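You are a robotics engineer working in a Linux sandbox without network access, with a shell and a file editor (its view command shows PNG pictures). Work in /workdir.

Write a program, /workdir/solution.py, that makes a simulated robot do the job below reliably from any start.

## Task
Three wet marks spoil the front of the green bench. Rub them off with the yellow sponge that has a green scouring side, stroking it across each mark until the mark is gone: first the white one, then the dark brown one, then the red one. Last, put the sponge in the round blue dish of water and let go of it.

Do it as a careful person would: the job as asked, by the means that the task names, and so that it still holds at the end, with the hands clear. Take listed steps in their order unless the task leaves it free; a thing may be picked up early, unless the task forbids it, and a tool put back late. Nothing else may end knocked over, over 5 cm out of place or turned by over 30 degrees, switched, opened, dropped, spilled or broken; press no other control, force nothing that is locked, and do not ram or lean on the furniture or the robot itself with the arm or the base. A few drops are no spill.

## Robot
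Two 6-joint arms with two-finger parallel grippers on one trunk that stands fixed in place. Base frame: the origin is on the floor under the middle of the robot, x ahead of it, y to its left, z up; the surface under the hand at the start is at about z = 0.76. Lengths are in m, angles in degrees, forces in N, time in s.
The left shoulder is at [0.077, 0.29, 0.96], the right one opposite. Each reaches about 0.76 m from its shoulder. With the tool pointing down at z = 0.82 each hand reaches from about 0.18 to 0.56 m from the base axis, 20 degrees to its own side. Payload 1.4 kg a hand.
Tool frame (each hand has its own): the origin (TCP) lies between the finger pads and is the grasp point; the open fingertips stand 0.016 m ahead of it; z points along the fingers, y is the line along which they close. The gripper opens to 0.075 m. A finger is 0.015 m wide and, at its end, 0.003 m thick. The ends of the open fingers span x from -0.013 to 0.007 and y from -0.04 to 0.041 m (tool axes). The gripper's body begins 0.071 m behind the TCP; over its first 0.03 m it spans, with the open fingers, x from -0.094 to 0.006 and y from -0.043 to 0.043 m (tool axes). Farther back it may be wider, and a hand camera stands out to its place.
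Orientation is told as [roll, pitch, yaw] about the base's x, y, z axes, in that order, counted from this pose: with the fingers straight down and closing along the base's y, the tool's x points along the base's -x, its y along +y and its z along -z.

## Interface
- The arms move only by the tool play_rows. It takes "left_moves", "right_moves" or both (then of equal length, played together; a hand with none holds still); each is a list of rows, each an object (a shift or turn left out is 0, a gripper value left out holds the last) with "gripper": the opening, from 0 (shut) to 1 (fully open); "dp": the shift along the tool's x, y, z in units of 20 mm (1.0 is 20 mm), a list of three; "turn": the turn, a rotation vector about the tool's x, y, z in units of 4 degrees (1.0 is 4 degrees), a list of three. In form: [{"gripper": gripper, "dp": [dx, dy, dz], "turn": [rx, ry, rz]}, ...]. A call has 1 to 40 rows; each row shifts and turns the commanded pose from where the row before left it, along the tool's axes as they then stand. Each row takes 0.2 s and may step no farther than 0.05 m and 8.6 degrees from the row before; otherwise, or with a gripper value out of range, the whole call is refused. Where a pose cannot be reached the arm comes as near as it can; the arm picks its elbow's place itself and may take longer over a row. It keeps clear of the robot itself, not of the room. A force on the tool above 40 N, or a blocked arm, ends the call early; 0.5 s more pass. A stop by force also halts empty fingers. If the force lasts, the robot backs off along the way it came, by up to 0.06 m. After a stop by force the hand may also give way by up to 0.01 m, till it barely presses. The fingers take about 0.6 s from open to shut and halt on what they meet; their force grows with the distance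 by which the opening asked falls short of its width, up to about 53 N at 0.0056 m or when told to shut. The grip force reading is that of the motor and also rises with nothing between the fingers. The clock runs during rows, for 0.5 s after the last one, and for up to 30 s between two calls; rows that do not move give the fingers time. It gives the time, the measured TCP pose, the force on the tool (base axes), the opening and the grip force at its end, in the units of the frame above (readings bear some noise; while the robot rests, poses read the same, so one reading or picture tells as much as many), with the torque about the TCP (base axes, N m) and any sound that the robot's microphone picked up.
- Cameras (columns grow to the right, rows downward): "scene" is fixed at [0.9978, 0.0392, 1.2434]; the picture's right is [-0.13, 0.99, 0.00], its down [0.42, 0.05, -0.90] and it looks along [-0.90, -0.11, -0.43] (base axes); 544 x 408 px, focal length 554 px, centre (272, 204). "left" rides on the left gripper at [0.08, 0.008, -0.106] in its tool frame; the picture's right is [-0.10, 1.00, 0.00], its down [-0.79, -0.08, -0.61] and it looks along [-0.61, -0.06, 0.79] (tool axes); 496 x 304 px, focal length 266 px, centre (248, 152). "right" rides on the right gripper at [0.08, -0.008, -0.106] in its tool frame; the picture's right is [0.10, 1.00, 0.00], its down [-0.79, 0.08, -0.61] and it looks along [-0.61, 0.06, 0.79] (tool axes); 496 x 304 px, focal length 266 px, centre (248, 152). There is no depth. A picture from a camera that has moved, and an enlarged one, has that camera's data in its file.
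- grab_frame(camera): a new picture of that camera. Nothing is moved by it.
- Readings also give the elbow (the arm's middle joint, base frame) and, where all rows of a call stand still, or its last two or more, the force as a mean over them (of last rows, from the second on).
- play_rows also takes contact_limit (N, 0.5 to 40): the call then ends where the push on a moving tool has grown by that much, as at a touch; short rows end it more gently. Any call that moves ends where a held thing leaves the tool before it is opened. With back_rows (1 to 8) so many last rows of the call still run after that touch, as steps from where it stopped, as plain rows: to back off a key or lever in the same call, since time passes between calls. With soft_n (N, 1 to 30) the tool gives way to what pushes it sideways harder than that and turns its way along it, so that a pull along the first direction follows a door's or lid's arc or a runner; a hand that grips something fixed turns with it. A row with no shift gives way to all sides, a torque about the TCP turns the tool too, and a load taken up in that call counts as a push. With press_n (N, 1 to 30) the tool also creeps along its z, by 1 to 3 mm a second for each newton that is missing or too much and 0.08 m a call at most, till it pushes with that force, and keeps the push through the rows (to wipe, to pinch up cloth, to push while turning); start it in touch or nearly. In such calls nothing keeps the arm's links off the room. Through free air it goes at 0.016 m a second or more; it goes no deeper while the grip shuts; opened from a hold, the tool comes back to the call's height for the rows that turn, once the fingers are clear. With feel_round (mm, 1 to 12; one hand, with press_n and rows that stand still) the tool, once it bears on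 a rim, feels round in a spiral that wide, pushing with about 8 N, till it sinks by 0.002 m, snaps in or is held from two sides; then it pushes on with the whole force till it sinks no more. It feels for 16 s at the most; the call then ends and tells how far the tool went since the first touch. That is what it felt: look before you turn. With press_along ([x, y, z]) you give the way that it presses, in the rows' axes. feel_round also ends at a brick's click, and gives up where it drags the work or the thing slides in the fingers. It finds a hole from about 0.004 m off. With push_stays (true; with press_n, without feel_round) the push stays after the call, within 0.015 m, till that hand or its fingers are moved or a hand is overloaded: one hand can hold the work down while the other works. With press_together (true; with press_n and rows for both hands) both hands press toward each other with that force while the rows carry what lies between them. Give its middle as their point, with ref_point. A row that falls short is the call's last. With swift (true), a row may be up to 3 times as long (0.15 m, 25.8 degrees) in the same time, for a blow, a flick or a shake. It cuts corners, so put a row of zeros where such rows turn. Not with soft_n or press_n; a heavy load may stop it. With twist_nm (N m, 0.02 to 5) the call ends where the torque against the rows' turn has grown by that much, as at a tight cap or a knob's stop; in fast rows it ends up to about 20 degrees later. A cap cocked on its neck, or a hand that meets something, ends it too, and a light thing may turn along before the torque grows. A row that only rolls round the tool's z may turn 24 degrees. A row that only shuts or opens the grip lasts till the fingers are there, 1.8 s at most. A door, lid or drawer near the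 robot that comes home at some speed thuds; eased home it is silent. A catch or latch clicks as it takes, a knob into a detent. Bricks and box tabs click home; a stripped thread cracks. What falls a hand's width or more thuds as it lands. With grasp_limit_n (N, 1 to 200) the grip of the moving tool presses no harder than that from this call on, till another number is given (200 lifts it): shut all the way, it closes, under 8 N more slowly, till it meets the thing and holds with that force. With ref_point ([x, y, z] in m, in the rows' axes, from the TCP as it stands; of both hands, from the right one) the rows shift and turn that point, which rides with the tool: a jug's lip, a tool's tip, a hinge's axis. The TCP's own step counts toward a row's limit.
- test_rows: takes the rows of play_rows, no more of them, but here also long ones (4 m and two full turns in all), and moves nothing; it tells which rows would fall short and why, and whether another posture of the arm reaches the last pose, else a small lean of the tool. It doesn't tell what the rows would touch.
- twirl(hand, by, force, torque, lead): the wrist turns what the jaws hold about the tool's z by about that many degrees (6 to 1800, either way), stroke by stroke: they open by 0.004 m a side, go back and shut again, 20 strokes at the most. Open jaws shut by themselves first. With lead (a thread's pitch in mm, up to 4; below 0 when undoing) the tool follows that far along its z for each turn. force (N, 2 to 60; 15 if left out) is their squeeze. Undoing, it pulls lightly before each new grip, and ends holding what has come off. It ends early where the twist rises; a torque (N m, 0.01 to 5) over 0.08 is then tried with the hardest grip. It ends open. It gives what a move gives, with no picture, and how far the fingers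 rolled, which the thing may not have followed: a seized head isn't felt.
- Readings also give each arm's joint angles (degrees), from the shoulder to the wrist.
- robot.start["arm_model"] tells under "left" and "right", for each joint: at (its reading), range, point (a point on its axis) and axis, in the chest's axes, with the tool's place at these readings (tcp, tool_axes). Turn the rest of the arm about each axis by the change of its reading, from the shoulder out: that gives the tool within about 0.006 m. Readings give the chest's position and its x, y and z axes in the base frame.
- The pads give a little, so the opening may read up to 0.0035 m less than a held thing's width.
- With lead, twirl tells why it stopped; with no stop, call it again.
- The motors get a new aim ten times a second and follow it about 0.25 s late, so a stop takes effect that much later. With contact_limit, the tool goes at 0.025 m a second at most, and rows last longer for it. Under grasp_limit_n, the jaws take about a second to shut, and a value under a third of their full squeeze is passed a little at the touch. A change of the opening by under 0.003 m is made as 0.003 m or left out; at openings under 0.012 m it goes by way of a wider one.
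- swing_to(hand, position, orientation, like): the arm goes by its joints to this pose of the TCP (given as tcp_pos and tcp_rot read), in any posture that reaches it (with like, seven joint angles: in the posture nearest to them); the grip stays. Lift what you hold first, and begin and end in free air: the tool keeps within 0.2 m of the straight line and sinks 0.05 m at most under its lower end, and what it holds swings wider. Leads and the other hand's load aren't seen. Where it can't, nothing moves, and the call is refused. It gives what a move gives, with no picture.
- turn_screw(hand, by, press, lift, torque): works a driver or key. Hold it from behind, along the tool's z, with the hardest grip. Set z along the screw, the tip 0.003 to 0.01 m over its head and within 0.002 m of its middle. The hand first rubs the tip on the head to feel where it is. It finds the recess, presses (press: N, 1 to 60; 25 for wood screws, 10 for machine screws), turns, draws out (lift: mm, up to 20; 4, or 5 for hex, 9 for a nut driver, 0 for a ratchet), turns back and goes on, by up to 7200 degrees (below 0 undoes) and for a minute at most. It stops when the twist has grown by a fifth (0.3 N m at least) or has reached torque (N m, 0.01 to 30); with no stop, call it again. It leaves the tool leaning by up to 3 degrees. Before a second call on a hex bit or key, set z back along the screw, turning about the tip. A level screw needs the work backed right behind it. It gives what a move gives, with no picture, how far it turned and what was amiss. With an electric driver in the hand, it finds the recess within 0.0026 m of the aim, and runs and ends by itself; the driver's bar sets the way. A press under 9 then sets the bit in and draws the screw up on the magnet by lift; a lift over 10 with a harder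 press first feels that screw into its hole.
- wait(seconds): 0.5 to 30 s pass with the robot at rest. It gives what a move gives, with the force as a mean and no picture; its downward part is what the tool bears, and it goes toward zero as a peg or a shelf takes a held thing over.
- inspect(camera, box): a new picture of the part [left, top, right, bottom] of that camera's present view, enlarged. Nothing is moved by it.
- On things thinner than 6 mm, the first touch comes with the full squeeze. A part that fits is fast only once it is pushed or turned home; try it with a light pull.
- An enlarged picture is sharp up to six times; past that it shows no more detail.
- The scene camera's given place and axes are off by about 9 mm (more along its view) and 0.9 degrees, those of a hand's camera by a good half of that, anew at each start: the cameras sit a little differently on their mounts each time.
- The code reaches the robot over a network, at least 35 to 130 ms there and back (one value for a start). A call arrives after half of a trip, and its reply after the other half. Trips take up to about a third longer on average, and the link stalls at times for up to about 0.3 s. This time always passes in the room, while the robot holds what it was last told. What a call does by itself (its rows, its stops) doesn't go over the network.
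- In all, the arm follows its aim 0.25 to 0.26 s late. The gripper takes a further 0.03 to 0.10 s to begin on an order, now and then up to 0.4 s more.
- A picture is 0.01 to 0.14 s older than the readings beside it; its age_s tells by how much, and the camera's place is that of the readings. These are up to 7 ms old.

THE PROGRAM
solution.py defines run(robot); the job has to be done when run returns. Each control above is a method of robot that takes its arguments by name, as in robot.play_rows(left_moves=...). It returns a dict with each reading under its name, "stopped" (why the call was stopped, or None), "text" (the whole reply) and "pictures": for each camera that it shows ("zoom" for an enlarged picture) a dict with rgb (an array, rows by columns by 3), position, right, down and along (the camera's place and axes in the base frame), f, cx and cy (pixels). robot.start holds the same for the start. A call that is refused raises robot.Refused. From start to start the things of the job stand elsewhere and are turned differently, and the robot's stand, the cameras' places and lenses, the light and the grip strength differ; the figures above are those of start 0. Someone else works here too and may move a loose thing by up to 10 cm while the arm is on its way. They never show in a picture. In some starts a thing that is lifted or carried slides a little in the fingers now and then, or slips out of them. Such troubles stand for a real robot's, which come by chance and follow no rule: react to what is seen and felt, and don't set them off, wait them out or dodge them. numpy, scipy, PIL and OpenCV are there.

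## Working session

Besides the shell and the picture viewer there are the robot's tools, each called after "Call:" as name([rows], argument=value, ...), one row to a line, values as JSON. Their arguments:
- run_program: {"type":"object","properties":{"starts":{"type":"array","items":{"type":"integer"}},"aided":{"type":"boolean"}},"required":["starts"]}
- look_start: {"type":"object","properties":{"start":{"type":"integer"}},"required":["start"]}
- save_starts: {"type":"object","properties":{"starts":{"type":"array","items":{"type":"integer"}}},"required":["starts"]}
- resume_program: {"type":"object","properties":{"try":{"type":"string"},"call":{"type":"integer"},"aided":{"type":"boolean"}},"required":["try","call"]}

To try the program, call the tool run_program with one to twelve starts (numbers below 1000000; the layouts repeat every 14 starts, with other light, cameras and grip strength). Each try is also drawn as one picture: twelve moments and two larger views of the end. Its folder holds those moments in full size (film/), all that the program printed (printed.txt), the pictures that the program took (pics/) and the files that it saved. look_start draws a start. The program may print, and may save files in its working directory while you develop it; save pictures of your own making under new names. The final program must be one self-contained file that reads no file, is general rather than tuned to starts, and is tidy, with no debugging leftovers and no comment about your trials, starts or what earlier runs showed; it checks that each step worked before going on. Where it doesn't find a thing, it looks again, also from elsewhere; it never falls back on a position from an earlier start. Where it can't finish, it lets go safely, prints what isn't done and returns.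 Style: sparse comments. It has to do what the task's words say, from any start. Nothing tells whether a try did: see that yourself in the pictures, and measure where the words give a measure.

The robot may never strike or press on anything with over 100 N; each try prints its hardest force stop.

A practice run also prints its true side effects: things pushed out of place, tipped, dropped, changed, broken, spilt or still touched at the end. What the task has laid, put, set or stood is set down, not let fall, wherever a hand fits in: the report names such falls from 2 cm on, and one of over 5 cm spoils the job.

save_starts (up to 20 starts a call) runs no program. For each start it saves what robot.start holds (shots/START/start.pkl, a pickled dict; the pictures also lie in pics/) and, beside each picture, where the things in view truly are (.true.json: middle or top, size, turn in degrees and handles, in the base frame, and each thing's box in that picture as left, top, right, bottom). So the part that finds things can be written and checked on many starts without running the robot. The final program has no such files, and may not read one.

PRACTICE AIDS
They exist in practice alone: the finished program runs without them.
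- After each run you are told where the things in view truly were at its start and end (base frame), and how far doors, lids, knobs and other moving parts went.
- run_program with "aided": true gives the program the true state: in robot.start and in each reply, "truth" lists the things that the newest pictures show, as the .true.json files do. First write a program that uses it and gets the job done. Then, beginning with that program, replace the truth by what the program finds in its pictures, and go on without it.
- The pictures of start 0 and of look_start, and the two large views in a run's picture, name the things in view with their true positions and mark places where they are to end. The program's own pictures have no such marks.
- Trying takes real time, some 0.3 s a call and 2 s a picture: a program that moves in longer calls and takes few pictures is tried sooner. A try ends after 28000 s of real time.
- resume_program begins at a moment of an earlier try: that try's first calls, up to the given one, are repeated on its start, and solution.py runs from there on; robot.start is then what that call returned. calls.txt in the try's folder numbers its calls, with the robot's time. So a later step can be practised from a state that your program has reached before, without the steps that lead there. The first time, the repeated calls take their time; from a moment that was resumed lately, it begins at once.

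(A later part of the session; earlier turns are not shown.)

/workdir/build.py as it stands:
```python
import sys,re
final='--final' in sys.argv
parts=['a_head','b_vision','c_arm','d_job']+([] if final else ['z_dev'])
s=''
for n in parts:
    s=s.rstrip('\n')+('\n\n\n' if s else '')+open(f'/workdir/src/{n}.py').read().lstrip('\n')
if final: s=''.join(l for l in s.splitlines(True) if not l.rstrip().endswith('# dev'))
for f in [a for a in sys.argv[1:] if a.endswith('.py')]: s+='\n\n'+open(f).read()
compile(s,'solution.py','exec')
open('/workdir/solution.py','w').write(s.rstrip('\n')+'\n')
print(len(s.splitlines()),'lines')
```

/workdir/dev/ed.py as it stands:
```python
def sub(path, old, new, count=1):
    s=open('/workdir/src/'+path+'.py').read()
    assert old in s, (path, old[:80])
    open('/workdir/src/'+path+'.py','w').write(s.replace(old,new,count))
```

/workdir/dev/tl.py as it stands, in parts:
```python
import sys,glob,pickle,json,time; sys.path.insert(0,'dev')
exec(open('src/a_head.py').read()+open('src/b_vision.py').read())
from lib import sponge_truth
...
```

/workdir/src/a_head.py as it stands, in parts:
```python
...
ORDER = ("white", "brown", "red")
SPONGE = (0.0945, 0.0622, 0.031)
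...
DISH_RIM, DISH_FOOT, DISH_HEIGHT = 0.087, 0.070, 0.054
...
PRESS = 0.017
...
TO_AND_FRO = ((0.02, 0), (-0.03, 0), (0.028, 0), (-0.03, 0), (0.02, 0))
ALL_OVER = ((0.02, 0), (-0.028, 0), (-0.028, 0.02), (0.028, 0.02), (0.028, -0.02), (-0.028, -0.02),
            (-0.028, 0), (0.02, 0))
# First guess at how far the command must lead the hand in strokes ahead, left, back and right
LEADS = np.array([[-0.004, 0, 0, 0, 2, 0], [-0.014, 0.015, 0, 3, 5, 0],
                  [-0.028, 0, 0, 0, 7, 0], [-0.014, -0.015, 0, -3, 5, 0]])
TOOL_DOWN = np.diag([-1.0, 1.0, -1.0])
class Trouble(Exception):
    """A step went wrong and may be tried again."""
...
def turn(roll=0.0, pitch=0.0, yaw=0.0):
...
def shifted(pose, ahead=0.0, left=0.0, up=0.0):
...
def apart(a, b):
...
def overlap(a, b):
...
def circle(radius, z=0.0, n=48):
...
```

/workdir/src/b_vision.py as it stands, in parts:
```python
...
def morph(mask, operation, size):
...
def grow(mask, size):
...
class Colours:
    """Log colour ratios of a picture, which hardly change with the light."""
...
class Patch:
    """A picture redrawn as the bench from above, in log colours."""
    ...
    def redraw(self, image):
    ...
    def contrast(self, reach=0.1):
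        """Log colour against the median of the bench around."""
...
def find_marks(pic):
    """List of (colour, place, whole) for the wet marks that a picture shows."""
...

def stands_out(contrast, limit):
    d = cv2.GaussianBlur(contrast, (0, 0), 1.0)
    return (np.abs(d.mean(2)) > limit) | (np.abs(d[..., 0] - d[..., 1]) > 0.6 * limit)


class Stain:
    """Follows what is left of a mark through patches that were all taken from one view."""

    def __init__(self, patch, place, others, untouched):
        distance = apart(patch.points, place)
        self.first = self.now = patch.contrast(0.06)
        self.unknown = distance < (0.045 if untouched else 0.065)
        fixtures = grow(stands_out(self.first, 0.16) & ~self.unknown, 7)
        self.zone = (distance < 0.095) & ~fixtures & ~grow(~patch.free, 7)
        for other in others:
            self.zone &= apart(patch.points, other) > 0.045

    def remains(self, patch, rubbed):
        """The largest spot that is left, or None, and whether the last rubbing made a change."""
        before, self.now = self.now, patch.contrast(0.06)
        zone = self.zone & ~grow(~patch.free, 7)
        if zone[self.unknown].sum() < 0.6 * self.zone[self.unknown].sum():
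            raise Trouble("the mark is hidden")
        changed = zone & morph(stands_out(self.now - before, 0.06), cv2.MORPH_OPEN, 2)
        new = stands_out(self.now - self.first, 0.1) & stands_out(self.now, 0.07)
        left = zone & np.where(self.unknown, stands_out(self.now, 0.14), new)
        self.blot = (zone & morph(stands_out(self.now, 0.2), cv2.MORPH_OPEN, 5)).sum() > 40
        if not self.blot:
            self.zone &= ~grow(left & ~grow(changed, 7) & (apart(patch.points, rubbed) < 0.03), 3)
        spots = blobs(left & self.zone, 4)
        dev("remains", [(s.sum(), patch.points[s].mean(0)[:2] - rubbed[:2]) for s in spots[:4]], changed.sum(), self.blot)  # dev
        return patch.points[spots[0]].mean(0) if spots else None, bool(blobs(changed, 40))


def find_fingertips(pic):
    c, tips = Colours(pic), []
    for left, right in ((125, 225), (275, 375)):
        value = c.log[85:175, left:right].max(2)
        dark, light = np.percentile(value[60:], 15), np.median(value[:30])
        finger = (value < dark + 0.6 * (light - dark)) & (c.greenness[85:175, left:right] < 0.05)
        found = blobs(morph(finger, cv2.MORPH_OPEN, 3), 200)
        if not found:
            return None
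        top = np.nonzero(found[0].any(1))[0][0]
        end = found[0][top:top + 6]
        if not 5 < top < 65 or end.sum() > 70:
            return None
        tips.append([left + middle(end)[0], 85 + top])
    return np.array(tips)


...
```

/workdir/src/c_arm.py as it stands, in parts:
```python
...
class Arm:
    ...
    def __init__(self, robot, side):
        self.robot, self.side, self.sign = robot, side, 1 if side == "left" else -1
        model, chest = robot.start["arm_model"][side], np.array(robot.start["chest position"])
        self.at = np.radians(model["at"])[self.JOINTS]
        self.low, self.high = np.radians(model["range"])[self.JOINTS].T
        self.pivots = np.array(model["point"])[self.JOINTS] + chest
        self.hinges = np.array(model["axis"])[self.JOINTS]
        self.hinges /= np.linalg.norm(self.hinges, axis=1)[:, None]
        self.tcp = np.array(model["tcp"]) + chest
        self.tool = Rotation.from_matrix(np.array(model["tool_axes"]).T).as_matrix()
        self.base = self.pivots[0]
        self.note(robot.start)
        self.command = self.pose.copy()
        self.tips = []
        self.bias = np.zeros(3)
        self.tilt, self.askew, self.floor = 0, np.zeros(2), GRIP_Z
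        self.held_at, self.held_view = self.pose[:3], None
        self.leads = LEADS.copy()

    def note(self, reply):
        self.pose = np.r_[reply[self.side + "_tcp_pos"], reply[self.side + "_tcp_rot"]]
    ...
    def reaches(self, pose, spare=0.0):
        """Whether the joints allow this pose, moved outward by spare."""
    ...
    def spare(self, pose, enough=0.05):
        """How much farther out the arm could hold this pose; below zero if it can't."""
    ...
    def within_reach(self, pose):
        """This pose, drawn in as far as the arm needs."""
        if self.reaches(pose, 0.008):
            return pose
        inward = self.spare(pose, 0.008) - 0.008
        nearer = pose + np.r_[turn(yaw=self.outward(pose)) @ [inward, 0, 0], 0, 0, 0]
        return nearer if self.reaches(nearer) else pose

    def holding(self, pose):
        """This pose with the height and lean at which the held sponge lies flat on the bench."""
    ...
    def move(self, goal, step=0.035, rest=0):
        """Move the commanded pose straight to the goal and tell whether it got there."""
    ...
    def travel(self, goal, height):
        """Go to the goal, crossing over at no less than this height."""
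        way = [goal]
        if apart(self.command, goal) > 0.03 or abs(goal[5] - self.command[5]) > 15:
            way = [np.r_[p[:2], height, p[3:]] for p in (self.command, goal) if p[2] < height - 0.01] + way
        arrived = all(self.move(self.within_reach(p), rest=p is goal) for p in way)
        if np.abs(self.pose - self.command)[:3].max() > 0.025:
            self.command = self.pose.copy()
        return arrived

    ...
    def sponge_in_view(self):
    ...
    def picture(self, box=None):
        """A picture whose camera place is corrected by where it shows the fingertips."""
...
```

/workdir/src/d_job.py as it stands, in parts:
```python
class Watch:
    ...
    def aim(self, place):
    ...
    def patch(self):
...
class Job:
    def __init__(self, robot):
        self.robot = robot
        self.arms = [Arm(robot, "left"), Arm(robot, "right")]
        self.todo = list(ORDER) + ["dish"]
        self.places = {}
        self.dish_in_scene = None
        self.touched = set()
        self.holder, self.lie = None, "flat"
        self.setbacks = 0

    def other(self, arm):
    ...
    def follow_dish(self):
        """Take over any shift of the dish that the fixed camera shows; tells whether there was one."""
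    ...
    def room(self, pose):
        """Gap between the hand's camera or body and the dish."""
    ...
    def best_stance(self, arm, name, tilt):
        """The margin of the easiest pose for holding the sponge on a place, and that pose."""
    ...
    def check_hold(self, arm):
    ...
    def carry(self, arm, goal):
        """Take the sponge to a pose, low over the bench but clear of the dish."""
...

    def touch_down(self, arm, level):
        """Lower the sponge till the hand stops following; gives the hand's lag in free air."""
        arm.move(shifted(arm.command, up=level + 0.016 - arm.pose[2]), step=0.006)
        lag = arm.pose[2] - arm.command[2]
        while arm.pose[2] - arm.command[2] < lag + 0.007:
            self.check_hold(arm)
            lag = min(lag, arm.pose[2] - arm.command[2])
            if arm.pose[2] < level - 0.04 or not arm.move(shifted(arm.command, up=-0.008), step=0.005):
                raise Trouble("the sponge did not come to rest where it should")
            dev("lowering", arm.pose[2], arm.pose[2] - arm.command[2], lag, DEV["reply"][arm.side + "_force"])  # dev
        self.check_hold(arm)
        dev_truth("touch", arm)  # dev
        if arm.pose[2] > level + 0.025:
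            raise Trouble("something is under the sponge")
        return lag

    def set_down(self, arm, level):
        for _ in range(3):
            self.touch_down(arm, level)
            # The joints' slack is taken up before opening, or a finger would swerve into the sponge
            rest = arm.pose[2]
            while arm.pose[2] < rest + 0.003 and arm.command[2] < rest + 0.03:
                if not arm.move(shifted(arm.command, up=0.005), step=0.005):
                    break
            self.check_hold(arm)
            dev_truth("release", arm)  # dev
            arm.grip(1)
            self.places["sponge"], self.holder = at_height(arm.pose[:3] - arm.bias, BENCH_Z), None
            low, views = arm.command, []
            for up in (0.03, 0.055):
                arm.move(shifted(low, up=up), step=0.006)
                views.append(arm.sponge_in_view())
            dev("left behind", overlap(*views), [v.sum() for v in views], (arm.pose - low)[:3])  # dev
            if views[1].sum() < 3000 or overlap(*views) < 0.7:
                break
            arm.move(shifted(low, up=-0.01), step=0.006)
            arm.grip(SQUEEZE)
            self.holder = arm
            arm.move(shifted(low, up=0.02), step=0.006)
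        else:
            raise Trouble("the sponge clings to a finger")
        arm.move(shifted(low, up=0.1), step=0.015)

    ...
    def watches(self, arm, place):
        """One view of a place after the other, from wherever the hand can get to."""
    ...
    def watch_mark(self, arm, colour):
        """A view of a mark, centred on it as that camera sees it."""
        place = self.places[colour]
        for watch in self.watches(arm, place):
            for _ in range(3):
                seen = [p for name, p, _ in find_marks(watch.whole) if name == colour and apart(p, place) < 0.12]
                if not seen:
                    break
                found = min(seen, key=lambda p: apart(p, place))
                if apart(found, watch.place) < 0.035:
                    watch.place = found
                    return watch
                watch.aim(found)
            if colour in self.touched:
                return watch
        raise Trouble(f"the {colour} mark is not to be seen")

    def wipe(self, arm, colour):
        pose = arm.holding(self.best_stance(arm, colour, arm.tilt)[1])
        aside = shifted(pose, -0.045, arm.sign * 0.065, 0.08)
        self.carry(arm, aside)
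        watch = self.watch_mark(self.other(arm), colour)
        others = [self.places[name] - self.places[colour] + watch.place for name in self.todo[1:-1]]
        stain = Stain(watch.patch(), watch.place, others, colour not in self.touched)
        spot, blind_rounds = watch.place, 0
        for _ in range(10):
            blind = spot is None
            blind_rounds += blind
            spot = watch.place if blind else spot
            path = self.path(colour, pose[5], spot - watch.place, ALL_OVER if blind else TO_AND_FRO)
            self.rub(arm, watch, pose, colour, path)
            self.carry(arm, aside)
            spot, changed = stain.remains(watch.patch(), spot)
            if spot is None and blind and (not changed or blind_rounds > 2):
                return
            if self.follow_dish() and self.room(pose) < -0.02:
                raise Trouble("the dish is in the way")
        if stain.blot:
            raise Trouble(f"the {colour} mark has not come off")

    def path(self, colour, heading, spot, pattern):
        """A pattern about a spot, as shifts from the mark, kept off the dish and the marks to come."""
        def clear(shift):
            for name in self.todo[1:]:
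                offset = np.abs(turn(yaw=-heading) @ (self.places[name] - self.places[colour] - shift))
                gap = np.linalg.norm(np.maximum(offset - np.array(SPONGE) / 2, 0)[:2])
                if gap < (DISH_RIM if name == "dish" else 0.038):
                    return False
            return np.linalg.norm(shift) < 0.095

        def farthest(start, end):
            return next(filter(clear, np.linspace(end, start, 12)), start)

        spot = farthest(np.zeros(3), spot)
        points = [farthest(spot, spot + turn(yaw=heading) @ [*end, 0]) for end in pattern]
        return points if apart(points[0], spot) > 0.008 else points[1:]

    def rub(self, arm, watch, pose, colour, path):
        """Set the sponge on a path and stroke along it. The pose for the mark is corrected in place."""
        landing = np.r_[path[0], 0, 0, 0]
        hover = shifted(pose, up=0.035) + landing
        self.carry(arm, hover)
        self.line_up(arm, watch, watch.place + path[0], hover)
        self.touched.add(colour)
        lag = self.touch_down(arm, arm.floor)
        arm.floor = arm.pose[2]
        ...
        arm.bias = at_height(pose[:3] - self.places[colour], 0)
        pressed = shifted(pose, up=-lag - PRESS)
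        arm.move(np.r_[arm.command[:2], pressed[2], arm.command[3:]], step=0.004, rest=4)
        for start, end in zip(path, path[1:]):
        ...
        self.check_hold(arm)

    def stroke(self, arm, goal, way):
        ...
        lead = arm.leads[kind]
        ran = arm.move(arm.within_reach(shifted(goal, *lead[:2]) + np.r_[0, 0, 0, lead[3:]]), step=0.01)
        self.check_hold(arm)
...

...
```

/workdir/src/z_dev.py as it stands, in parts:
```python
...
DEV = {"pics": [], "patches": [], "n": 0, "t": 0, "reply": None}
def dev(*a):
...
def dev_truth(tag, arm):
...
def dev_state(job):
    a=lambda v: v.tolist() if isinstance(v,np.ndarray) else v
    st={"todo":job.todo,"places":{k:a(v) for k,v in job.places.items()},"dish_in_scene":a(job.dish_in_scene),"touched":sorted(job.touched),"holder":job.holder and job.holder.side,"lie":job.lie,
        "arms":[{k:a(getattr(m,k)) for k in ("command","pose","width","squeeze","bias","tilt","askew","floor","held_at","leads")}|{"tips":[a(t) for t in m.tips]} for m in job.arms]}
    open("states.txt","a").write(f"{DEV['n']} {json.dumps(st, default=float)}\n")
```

```bash
cd /workdir && cat > dev/cling.py <<'E'
import sys,pickle,glob,numpy as np,cv2
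sys.path.insert(0,'/workdir'); import solution as S
ims=[]
for d in sys.argv[1:]:
    L=pickle.load(open(f'runs/{d}/log.pkl','rb'))['pics']
    for l in open(f'runs/{d}/log.txt'):
        if 'left behind' in l:
            n=int(l.split()[0][1:]); ps=[p for p in L if n-2<=p[0]<=n]
            out=[]
            for p in ps:
                c=S.Colours(p[2]); m=S.morph(c.yellow|c.green,cv2.MORPH_OPEN,5)[:200,100:400]
                r=np.nonzero(m)[0]
                out.append((m.sum(),)+(tuple(np.percentile(r,[2,50,98])) if len(r) else ()))
                ims.append(cv2.resize(p[2]['rgb'][...,::-1],None,fx=.5,fy=.5))
            print(d,n,round(ps[0][3][4]),out)
while len(ims)%6: ims.append(ims[0]*0)
cv2.imwrite('/tmp/a.png',np.vstack([np.hstack(ims[k:k+6]) for k in range(0,len(ims),6)]))
E
python dev/cling.py 020_start2 020_start20 020_start21 020_start23 020_start25 020_start26
```

```text
020_start2 237 -38 [(9712, 1.0, 33.0, 69.0), (7528, 1.0, 27.0, 63.0)]
020_start2 253 -38 [(7063, 1.0, 26.0, 61.0), (5642, 0.0, 25.0, 56.0)]
020_start2 319 -26 [(314, 51.0, 54.0, 59.0), (0,)]
020_start20 253 -36 [(9007, 19.0, 52.0, 87.0), (8426, 1.0, 33.0, 73.0)]
020_start20 308 -20 [(0,), (0,)]
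020_start21 408 -35 [(0,), (62, 15.0, 18.0, 21.0)]
020_start23 259 -41 [(25, 52.0, 54.0, 56.0), (0,)]
020_start25 434 -38 [(10626, 10.0, 47.0, 84.0), (5173, 0.0, 19.0, 55.0)]
020_start25 482 -19 [(0,), (0,)]
020_start26 1739 -36 [(9241, 26.0, 61.0, 96.0), (5901, 0.0, 22.0, 50.0)]
```

View /tmp/a.png

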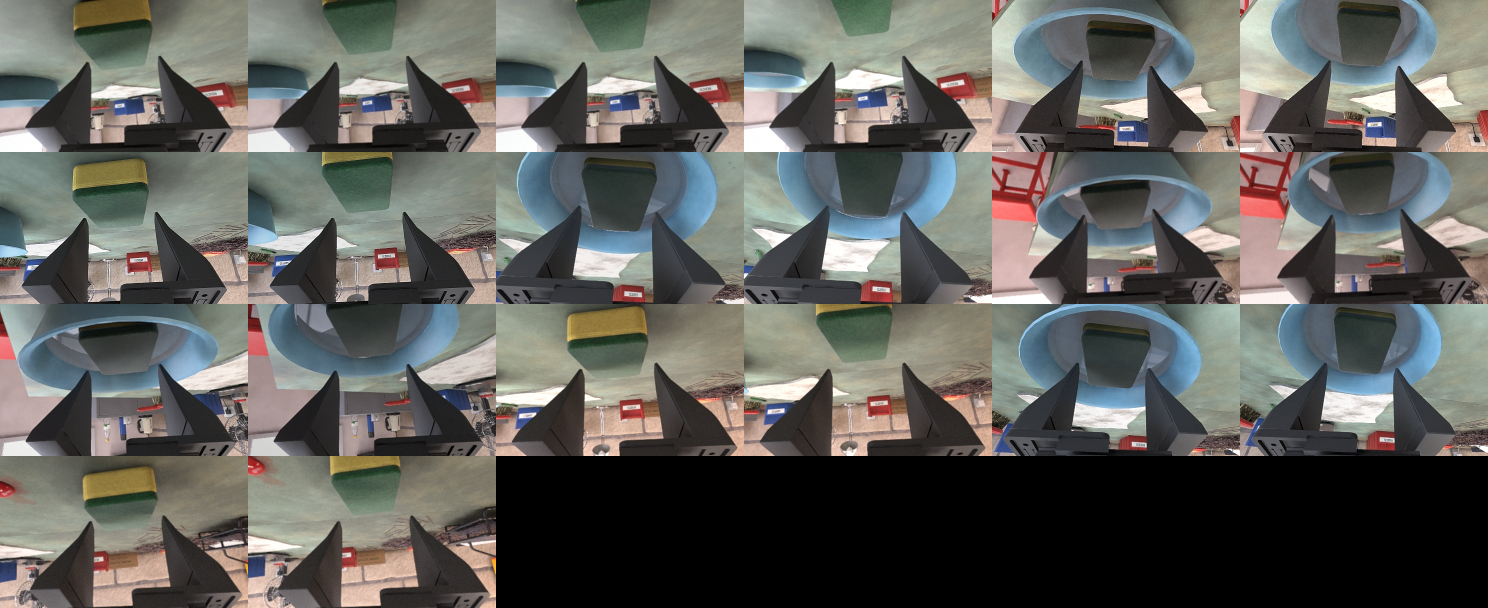

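```bash
cd /workdir && cat > dev/cling2.py <<'E'
import sys,pickle,glob,numpy as np,cv2
sys.path.insert(0,'/workdir'); import solution as S
def rise(a,b):
    a,b=(S.Colours(p).log[:170,215:280].mean(1) for p in (a,b))
    a,b=(np.diff(cv2.GaussianBlur(v,(1,0),0,sigmaY=2.0),axis=0) for v in (a,b))
    sc=[(a[s:]*b[:len(b)-s]).sum()/np.sqrt((a*a).sum()*(b*b).sum()) for s in range(80)]
    return int(np.argmax(sc)), round(max(sc),2), round(max(sc[:6]),2)
for d in sys.argv[1:]:
    L=pickle.load(open(f'runs/{d}/log.pkl','rb'))['pics']
    for l in open(f'runs/{d}/log.txt'):
        n=int(l.split()[0][1:]) if l[0]=='[' else 0
        if 'left behind' in l:
            ps=[p for p in L if n-2<=p[0]<=n]
            print(d,n,'free',rise(ps[0][2],ps[1][2]))
        if ' gripped ' in l:
            side=l.split()[3]
            ps=[p for p in L if p[0]>=n+1 and p[1]==side][:2]
            print(d,n,'held',rise(ps[0][2],ps[1][2]),[p[0] for p in ps])
E
python dev/cling2.py 020_start2 020_start20 020_start21 020_start23 020_start25 020_start26
```

```text
020_start2 26 held (14, 0.78, 0.07) [27, 29]
020_start2 237 free (52, 0.49, 0.1)
020_start2 253 free (14, 0.65, 0.25)
020_start2 284 held (9, 0.88, 0.51) [285, 287]
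020_start2 319 free (40, 0.71, -0.11)
020_start20 27 held (11, 0.88, 0.26) [28, 30]
020_start20 253 free (51, 0.84, -0.04)
020_start20 280 held (40, 0.34, -0.03) [281, 306]
020_start20 308 free (29, 0.49, 0.16)
020_start21 30 held (13, 0.95, 0.11) [31, 33]
020_start21 408 free (49, 0.54, 0.05)
020_start23 29 held (12, 0.85, 0.15) [30, 32]
020_start23 259 free (55, 0.23, 0.07)
020_start25 27 held (14, 0.79, 0.02) [28, 30]
020_start25 434 free (55, 0.85, -0.2)
020_start25 454 held (22, 0.37, -0.09) [455, 480]
020_start25 482 free (33, 0.66, 0.35)
020_start26 31 held (11, 0.88, 0.43) [32, 34]
020_start26 1739 free (53, 0.84, -0.14)
```

```bash
cd /workdir && cat > dev/cling2.py <<'E'
import sys,pickle,glob,numpy as np,cv2
sys.path.insert(0,'/workdir'); import solution as S
def same(a,b):
    a,b=(S.Colours(p).log[:170,215:280].mean(1) for p in (a,b))
    a,b=(np.diff(cv2.GaussianBlur(v,(1,0),0,sigmaY=2.0),axis=0) for v in (a,b))
    sc=[(a[max(s,0):len(a)+min(s,0)]*b[max(-s,0):len(b)-max(s,0)]).sum()/np.sqrt((a*a).sum()*(b*b).sum()) for s in range(-7,8)]
    return round(max(sc),2)
for d in sys.argv[1:]:
    L=pickle.load(open(f'runs/{d}/log.pkl','rb'))['pics']
    held=[]
    for l in open(f'runs/{d}/log.txt'):
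        n=int(l.split()[0][1:]) if l[0]=='[' else 0
        if 'left behind' in l:
            ps=[p for p in L if n-2<=p[0]<=n]
            print(d,n,'free',same(ps[0][2],ps[1][2]))
        if ' overlap ' in l: held+=[p for p in L if p[0]==n]
    print(d,'held',[same(a[2],b[2]) for a,b in zip(held,held[1:]) if a[1]==b[1]][:6])
E
python dev/cling2.py 020_start2 020_start20 020_start21 020_start23 020_start25 020_start26; ls -d runs/01[0-9]*
```

```text
020_start2 237 free 0.12
020_start2 253 free 0.3
020_start2 319 free 0.02
020_start2 held [0.91, 0.99]
020_start20 253 free 0.35
020_start20 308 free 0.16
020_start20 held [0.76, 0.99]
020_start21 408 free 0.06
020_start21 held [0.63, 0.96, 0.99]
020_start23 259 free 0.08
020_start23 held [0.91, 0.99, 0.92]
020_start25 434 free 0.13
020_start25 482 free 0.35
020_start25 held [0.77, 0.84]
020_start26 1739 free 0.3
020_start26 held [0.69, 0.98, 0.99, 0.98, 0.99, 0.99]
runs/010_start0
runs/010_start1
runs/010_start2
runs/010_start4
runs/010_start5
runs/010_start8
runs/011_start5
runs/012_start5
runs/013_start5
runs/014_start5
runs/015_start5
runs/016_start0
runs/017_start0
runs/018_start0
runs/019_start0
```

```bash
cd /workdir && python - <<'E'
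import sys; sys.path.insert(0,'dev')
from ed import sub
sub('b_vision','''def stands_out(contrast, limit):
    d = cv2.GaussianBlur(contrast, (0, 0), 1.0)
    return (np.abs(d.mean(2)) > limit) | (np.abs(d[..., 0] - d[..., 1]) > 0.6 * limit)
''','''def tinted(contrast, limit):
    """Where the bench is paler, redder or yellower; shadows and seams are only darker."""
    r, g, b = np.moveaxis(cv2.GaussianBlur(contrast, (0, 0), 1.0), 2, 0)
    return (r + g + b > 3 * limit) | (r - g > 0.6 * limit) | (r - b > 1.2 * limit)
''')
s=open('src/b_vision.py').read()
s=s.replace("stands_out(self.now - before, 0.06)","tinted(before - self.now, 0.05) | tinted(self.now - before, 0.05)").replace("stands_out(","tinted(")
open('src/b_vision.py','w').write(s)
E
python build.py; cat > dev/stain.py <<'E'
import sys,pickle,cv2,numpy as np
sys.path.insert(0,'/workdir'); import solution as S
S.dev=lambda *a:None
rows=[]; T=200
for d in sys.argv[2:]:
    L=pickle.load(open(f'runs/{d}/log.pkl','rb'))['patches']; ims=[]; last=None; k=0
    for n,c,pic,lo,hi in L[:int(sys.argv[0] and 40)]:
        p=S.Patch(pic,(lo[0],hi[0]+1e-4,lo[1],hi[1]+1e-4),.001); im=p.redraw(pic['rgb'])[:199,:199,::-1].copy()
        place=(lo+hi)/2
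        if last is None or np.abs(lo-last).max()>1e-6:
            marks=[m[1] for m in S.find_marks(pic) if S.apart(m[1],place)>0.06]
            st=S.Stain(p,place,marks,True); spot=place; txt='first'; k=0
        else:
            k+=1
            if k>6: continue
            try:
                s,ch=st.remains(p,spot)
            except S.Trouble as e: s,ch=None,'hid'
            txt=f'{ch} {st.blot}'
            spot=place if s is None else s
            if s is not None: cv2.circle(im,(int((s[1]-lo[1])*1000),int((s[0]-lo[0])*1000)),9,(255,0,255),1)
        last=lo
        cv2.putText(im,f'{d[9:]}:{n} {txt}',(2,12),0,.4,(0,255,255),1); ims.append(im)
    rows+=ims
C=9
while len(rows)%C: rows.append(rows[0]*0)
cv2.imwrite(sys.argv[1],np.vstack([np.hstack(rows[k:k+C]) for k in range(0,len(rows),C)]))
E
python dev/stain.py /tmp/a.png 020_start2 020_start20 020_start21 020_start23 020_start25; python dev/stain.py /tmp/b.png 020_start26
```

```text
1311 lines
```

View /tmp/a.png

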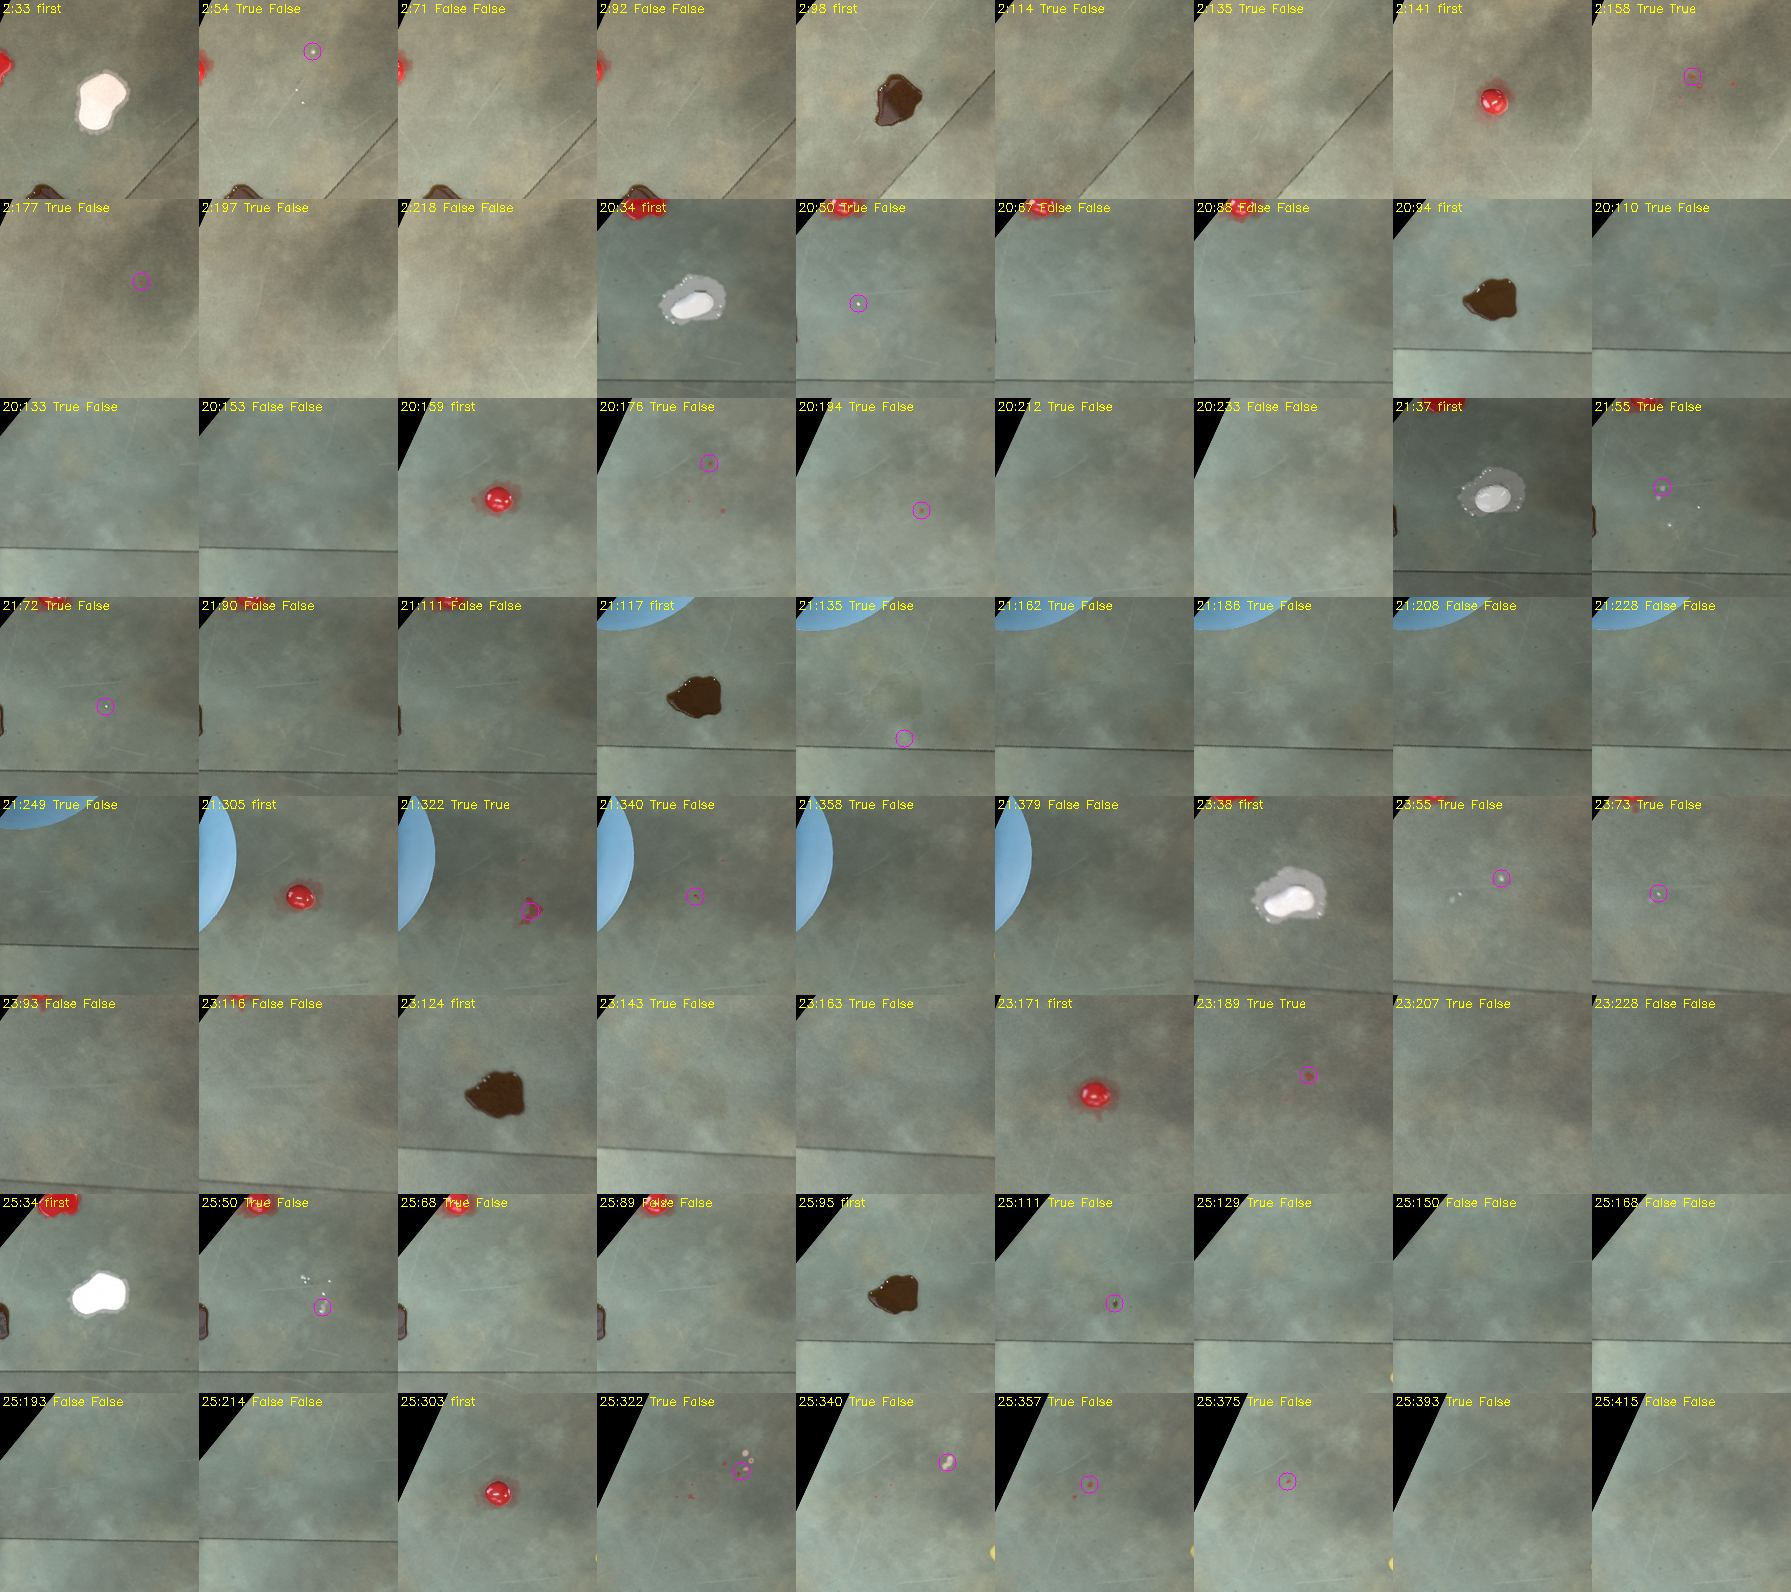

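View /tmp/b.png

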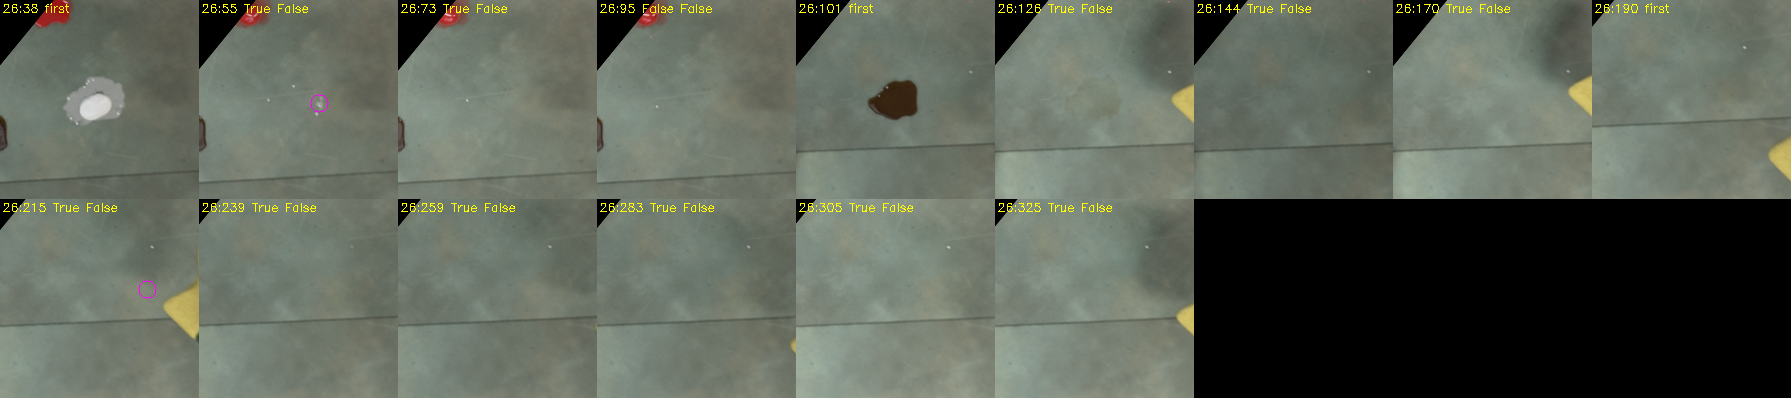

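```bash
cd /workdir && cat > /tmp/t.py <<'E'
import sys,pickle,cv2,numpy as np
sys.path.insert(0,'/workdir'); import solution as S
for d in ['020_start26','020_start2','020_start20','020_start21','020_start23','020_start25']:
    L=pickle.load(open(f'runs/{d}/log.pkl','rb'))['patches'][:22]
    for n,c,pic,lo,hi in L:
        p=S.Patch(pic,(lo[0],hi[0]+1e-4,lo[1],hi[1]+1e-4),.001); place=(lo+hi)/2
        z=(S.apart(p.points,place)<0.045)&~S.grow(~p.free,7)
        v=p.contrast(0.06).mean(2); a=cv2.GaussianBlur(v,(0,0),1.0); b=cv2.GaussianBlur(v,(0,0),.6)-cv2.GaussianBlur(v,(0,0),3.0)
        k=np.unravel_index(np.argmax(b*z),z.shape)
        if (a*z).max()<0.4: print(d[9:],n,'peak %.2f n %d  dog %.2f n %d'%((a*z).max(),((a>.14)&z).sum(),(b*z).max(),((b>.1)&z).sum()),np.array(k)-100)
E
python /tmp/t.py | head -90
```

```text
26 55 peak 0.33 n 71  dog 0.23 n 40 [14 17]
26 73 peak 0.16 n 2  dog 0.19 n 5 [  0 -31]
26 95 peak 0.15 n 2  dog 0.18 n 5 [  6 -40]
26 101 peak 0.13 n 0  dog 0.43 n 484 [-13  -9]
26 126 peak 0.12 n 0  dog 0.05 n 0 [44  6]
26 144 peak 0.12 n 0  dog 0.06 n 0 [42 14]
26 170 peak 0.11 n 0  dog 0.06 n 0 [42 14]
26 190 peak 0.12 n 0  dog 0.07 n 0 [19 -8]
26 215 peak 0.11 n 0  dog 0.07 n 0 [20 -8]
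26 239 peak 0.13 n 0  dog 0.07 n 0 [19 -7]
26 259 peak 0.11 n 0  dog 0.08 n 0 [19 -8]
26 283 peak 0.13 n 0  dog 0.08 n 0 [19 -8]
26 305 peak 0.14 n 0  dog 0.08 n 0 [20 -7]
26 325 peak 0.12 n 0  dog 0.07 n 0 [20 -8]
26 354 peak 0.13 n 0  dog 0.08 n 0 [20 -7]
26 377 peak 0.14 n 1  dog 0.07 n 0 [19 -8]
26 404 peak 0.11 n 0  dog 0.08 n 0 [20 -7]
26 430 peak 0.14 n 0  dog 0.07 n 0 [20 -9]
26 458 peak 0.11 n 0  dog 0.07 n 0 [20 -8]
26 488 peak 0.12 n 0  dog 0.07 n 0 [20 -8]
26 514 peak 0.13 n 0  dog 0.07 n 0 [19 -7]
2 54 peak 0.17 n 5  dog 0.20 n 12 [2 3]
2 71 peak 0.08 n 0  dog 0.04 n 0 [ 18 -24]
2 92 peak 0.07 n 0  dog 0.04 n 0 [-18 -39]
2 98 peak 0.13 n 0  dog 0.26 n 484 [ 6 21]
2 114 peak 0.13 n 0  dog 0.04 n 0 [ 7 27]
2 135 peak 0.11 n 0  dog 0.03 n 0 [ 9 29]
2 141 peak 0.34 n 28  dog 0.45 n 95 [1 2]
2 158 peak 0.09 n 0  dog 0.04 n 0 [-29  -3]
2 177 peak 0.08 n 0  dog 0.05 n 0 [-16 -38]
2 197 peak 0.09 n 0  dog 0.04 n 0 [-12 -38]
2 218 peak 0.08 n 0  dog 0.05 n 0 [-16 -38]
20 50 peak 0.27 n 10  dog 0.32 n 11 [  5 -38]
20 67 peak 0.09 n 0  dog 0.04 n 0 [-39 -15]
20 88 peak 0.09 n 0  dog 0.04 n 0 [ -5 -32]
20 94 peak 0.12 n 0  dog 0.55 n 513 [-10 -15]
20 110 peak 0.13 n 0  dog 0.04 n 0 [ -8 -26]
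20 133 peak 0.13 n 0  dog 0.03 n 0 [41  9]
20 153 peak 0.12 n 0  dog 0.03 n 0 [ 18 -36]
20 159 peak 0.22 n 8  dog 0.50 n 91 [3 8]
20 176 peak 0.06 n 0  dog 0.05 n 0 [-37 -14]
20 194 peak 0.06 n 0  dog 0.05 n 0 [-38 -13]
20 212 peak 0.06 n 0  dog 0.05 n 0 [-38 -13]
20 233 peak 0.07 n 0  dog 0.05 n 0 [-37 -14]
21 55 peak 0.29 n 57  dog 0.28 n 47 [9 6]
21 72 peak 0.23 n 8  dog 0.28 n 7 [9 6]
21 90 peak 0.10 n 0  dog 0.05 n 0 [-44 -11]
21 111 peak 0.09 n 0  dog 0.05 n 0 [-11 -29]
21 117 peak 0.15 n 10  dog 0.42 n 521 [-13 -12]
21 135 peak 0.15 n 7  dog 0.04 n 0 [ -8 -27]
21 162 peak 0.14 n 6  dog 0.03 n 0 [ 11 -38]
21 186 peak 0.12 n 0  dog 0.03 n 0 [ 11 -38]
21 208 peak 0.15 n 15  dog 0.03 n 0 [41  9]
21 228 peak 0.15 n 15  dog 0.03 n 0 [40  9]
21 249 peak 0.15 n 11  dog 0.03 n 0 [40  9]
21 276 peak 0.14 n 4  dog 0.03 n 0 [44 -5]
21 299 peak 0.15 n 6  dog 0.03 n 0 [40 10]
21 305 peak 0.21 n 6  dog 0.49 n 84 [2 0]
21 322 peak 0.06 n 0  dog 0.07 n 0 [23 36]
21 340 peak 0.07 n 0  dog 0.04 n 0 [-38  23]
21 358 peak 0.06 n 0  dog 0.04 n 0 [-37 -13]
21 379 peak 0.07 n 0  dog 0.05 n 0 [-38 -13]
23 55 peak 0.33 n 38  dog 0.27 n 39 [-17   8]
23 73 peak 0.21 n 6  dog 0.26 n 11 [ -2 -34]
23 93 peak 0.07 n 0  dog 0.04 n 0 [-27  35]
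23 116 peak 0.06 n 0  dog 0.03 n 0 [ -8 -37]
23 124 peak 0.14 n 0  dog 0.40 n 437 [-15 -14]
23 143 peak 0.13 n 0  dog 0.03 n 0 [-12 -28]
23 163 peak 0.14 n 0  dog 0.04 n 0 [33  3]
23 171 peak 0.25 n 18  dog 0.47 n 87 [ 1 -1]
23 189 peak 0.07 n 0  dog 0.05 n 0 [-20  22]
23 207 peak 0.08 n 0  dog 0.05 n 0 [-39  21]
23 228 peak 0.06 n 0  dog 0.05 n 0 [-40 -15]
25 50 peak 0.34 n 116  dog 0.32 n 66 [-1 24]
25 68 peak 0.09 n 0  dog 0.05 n 0 [ -5 -26]
25 89 peak 0.09 n 0  dog 0.05 n 0 [-36  -9]
25 95 peak 0.14 n 0  dog 0.61 n 488 [ -7 -15]
25 111 peak 0.14 n 0  dog 0.07 n 0 [ 6 19]
25 129 peak 0.13 n 0  dog 0.07 n 0 [44 -6]
25 150 peak 0.14 n 0  dog 0.07 n 0 [44 -6]
25 168 peak 0.13 n 0  dog 0.06 n 0 [44 -5]
25 193 peak 0.13 n 0  dog 0.07 n 0 [44  6]
25 214 peak 0.13 n 0  dog 0.07 n 0 [44  0]
25 232 peak 0.14 n 0  dog 0.06 n 0 [44  1]
25 251 peak 0.13 n 0  dog 0.06 n 0 [44 -4]
25 270 peak 0.13 n 0  dog 0.07 n 0 [44  0]
25 297 peak 0.13 n 0  dog 0.07 n 0 [44  4]
25 303 peak 0.29 n 12  dog 0.55 n 88 [ 1 -2]
25 322 peak 0.06 n 0  dog 0.05 n 0 [-36 -11]
25 340 peak 0.05 n 0  dog 0.05 n 0 [-35  21]
```

```bash
cd /workdir && python - <<'E'
import sys; sys.path.insert(0,'dev')
from ed import sub
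sub('b_vision','''class Stain:''','''def specks(contrast):
    """Tiny pale drops."""
    fine, coarse = (cv2.GaussianBlur(contrast.mean(2), (0, 0), sigma) for sigma in (0.6, 3.0))
    return grow(fine - coarse > 0.13, 3)


class Stain:''')
sub('b_vision','''fixtures = grow(tinted(self.first, 0.16) & ~self.unknown, 7)''','''fixtures = grow((tinted(self.first, 0.16) | specks(1.3 * self.first)) & ~self.unknown, 7)''')
sub('b_vision','''        changed = zone & morph(tinted(before - self.now, 0.05) | tinted(self.now - before, 0.05), cv2.MORPH_OPEN, 2)
''','''        changed = tinted(before - self.now, 0.055) | tinted(self.now - before, 0.055)
        changed = zone & morph(changed, cv2.MORPH_OPEN, 2)
''')
sub('b_vision','''left = zone & np.where(self.unknown, tinted(self.now, 0.14), new)''','''left = zone & (np.where(self.unknown, tinted(self.now, 0.15), new) | specks(self.now))''')
sub('b_vision','''def find_fingertips(pic):''','''def still_between_fingers(first, second):
    """Whether the strip between the fingers stayed as it was in two pictures of a rising hand."""
    a, b = (np.diff(cv2.GaussianBlur(Colours(pic).log[:170, 215:280].mean(1), (1, 0), 0, sigmaY=2), axis=0)
            for pic in (first, second))
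    alike = max((a * np.roll(b, rows, 0)).sum() for rows in range(-7, 8))
    dev("left behind", alike / np.linalg.norm(a) / np.linalg.norm(b))  # dev
    return alike > 0.5 * np.linalg.norm(a) * np.linalg.norm(b)


def find_fingertips(pic):''')
sub('a_head','''LEADS = np.array([[-0.004, 0, 0, 0, 2, 0], [-0.014, 0.015, 0, 3, 5, 0],
                  [-0.028, 0, 0, 0, 7, 0], [-0.014, -0.015, 0, -3, 5, 0]])''','''LEADS = np.array([[-0.004, 0, 0.005, 0, 2, 0], [-0.014, 0.015, 0, 3, 5, 0],
                  [-0.028, 0, -0.003, 0, 7, 0], [-0.014, -0.015, 0, -3, 5, 0]])''')
sub('c_arm','''        if self.reaches(pose, 0.008):
            return pose
        inward = self.spare(pose, 0.008) - 0.008
''','''        if self.reaches(pose, 0.012):
            return pose
        inward = self.spare(pose, 0.012) - 0.012
''')
sub('c_arm','''        arrived = all(self.move(self.within_reach(p), rest=p is goal) for p in way)
''','''        # Near full stretch the arm sways unless it goes slowly
        easy = all(self.reaches(p, 0.035) for p in (self.command, goal))
        step, rest = (0.035, 1) if easy else (0.015, 3)
        arrived = all(self.move(self.within_reach(p), step, rest * (p is goal)) for p in way)
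''')
sub('c_arm','''        self.leads = LEADS.copy()
''','''        self.leads = LEADS.copy()
        self.saw = {}
''')
sub('d_job','''        self.touched = set()
''','''        self.rubbed = dict.fromkeys(ORDER, 0)
''')
s=open('src/d_job.py').read()
a=s.index('    def touch_down('); b=s.index('    def set_down(')
s=s[:a]+'''    def touch_down(self, arm, level):
        """Lower the sponge till the hand stops following; gives the hand's lag in free air."""
        arm.move(shifted(arm.command, up=level + 0.02 - arm.pose[2]), step=0.006)
        lag = 0.006
        while True:
            before = arm.pose[2]
            if before < level - 0.04 or not arm.move(shifted(arm.command, up=-0.008), step=0.005):
                raise Trouble("the sponge did not come to rest where it should")
            self.check_hold(arm)
            behind, above = arm.pose[2] - arm.command[2], arm.pose[2] - level
            dev("lowering", arm.pose[2], behind, lag, level, DEV["reply"][arm.side + "_force"])  # dev
            if before - arm.pose[2] > 0.0068:
                lag = np.clip(behind, 0.005, 0.02)
            elif behind > lag + 0.007 + np.clip(above - 0.008, 0, 0.01):
                break
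        dev_truth("touch", arm)  # dev
        if above > 0.028:
            raise Trouble("something is under the sponge")
        return lag

'''+s[b:]
open('src/d_job.py','w').write(s)
sub('d_job','''                views.append(arm.sponge_in_view())
            dev("left behind", overlap(*views), [v.sum() for v in views], (arm.pose - low)[:3])  # dev
            if views[1].sum() < 3000 or overlap(*views) < 0.7:
                break
''','''                views.append(arm.picture())
            if not still_between_fingers(*views):
                break
''')
sub('d_job','''        place = self.places[colour]
        for watch in self.watches(arm, place):''','''        place = arm.saw.get(colour, self.places[colour])
        for watch in self.watches(arm, place):''')
sub('d_job','''                if not seen:
                    break
                found = min(seen''','''                if not seen or (self.rubbed[colour] and colour in arm.saw):
                    break
                found = min(seen''')
sub('d_job','''                    watch.place = found
                    return watch
                watch.aim(found)
            if colour in self.touched:''','''                    watch.place = arm.saw[colour] = found
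                    return watch
                watch.aim(found)
            if self.rubbed[colour]:''')
s=open('src/d_job.py').read()
a=s.index('    def wipe('); b=s.index('    def rub(')
s=s[:a]+'''    def wipe(self, arm, colour):
        """Rub what shows of a mark, then its whole place till that makes no more change."""
        pose = arm.holding(self.best_stance(arm, colour, arm.tilt)[1])
        aside = shifted(pose, -0.055, arm.sign * 0.07, 0.08)
        self.carry(arm, aside)
        watch = self.watch_mark(self.other(arm), colour)
        others = [self.places[name] - self.places[colour] + watch.place for name in self.todo[1:-1]]
        stain = Stain(watch.patch(), watch.place, others, not self.rubbed[colour])
        spot, blind_rounds = watch.place, 0
        while True:
            blind = spot is None
            blind_rounds += blind
            spot = watch.place if blind else spot
            path = self.path(arm, pose, colour, spot - watch.place, ALL_OVER if blind else TO_AND_FRO)
            self.rub(arm, watch, pose, colour, path)
            self.carry(arm, aside)
            spot, changed = stain.remains(watch.patch(), spot)
            if spot is None and blind and (not changed or blind_rounds > 2):
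                return
            if self.rubbed[colour] >= 12:
                if stain.blot:
                    raise Trouble(f"the {colour} mark has not come off")
                return
            if self.follow_dish() and self.room(pose) < -0.02:
                raise Trouble("the dish is in the way")

    def path(self, arm, pose, colour, spot, pattern):
        """A pattern about a spot, as shifts from the mark, kept off the dish and the marks to come."""
        def clear(shift):
            for name in self.todo[1:]:
                offset = np.abs(turn(yaw=-pose[5]) @ (self.places[name] - self.places[colour] - shift))
                gap = np.linalg.norm(np.maximum(offset - np.array(SPONGE) / 2, 0)[:2])
                if gap < (DISH_RIM if name == "dish" else 0.038):
                    return False
            return np.linalg.norm(shift) < 0.095

        def farthest(start, end):
            return next(filter(clear, np.linspace(end, start, 12)), start)

        def reachable(shift):
            return (arm.within_reach(pose + np.r_[shift, 0, 0, 0]) - pose)[:3]

        spot = farthest(np.zeros(3), reachable(spot))
        points = [farthest(spot, spot + turn(yaw=pose[5]) @ [*end, 0]) for end in pattern]
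        return [reachable(p) for p in (points if apart(points[0], spot) > 0.008 else points[1:])]

'''+s[b:]
open('src/d_job.py','w').write(s)
sub('d_job','''        self.touched.add(colour)
''','''        self.rubbed[colour] += 1
''')
sub('d_job','''        pressed = shifted(pose, up=-lag - PRESS)
''','''        # The arm is stiffer near its shoulder, so less depth gives the same push
        pressed = shifted(pose, up=-lag - PRESS * np.clip(apart(pose, arm.base) / 0.5, 0.6, 1.1))
''')
sub('d_job','''shifted(goal, *lead[:2])''','''shifted(goal, *lead[:3])''')
sub('z_dev','''"touched":sorted(job.touched)''','''"rubbed":job.rubbed''')
sub('z_dev','''{"tips":[a(t) for t in m.tips]}''','''{"tips":[a(t) for t in m.tips],"saw":{k:a(v) for k,v in m.saw.items()}}''')
E
python build.py; python dev/stain.py /tmp/a.png 020_start2 020_start20 020_start21 020_start23 020_start25 020_start26; grep -n touched src/*.py
```

```text
1341 lines
src/b_vision.py:293:    def __init__(self, patch, place, others, untouched):
src/b_vision.py:296:        self.unknown = distance < (0.045 if untouched else 0.065)
```

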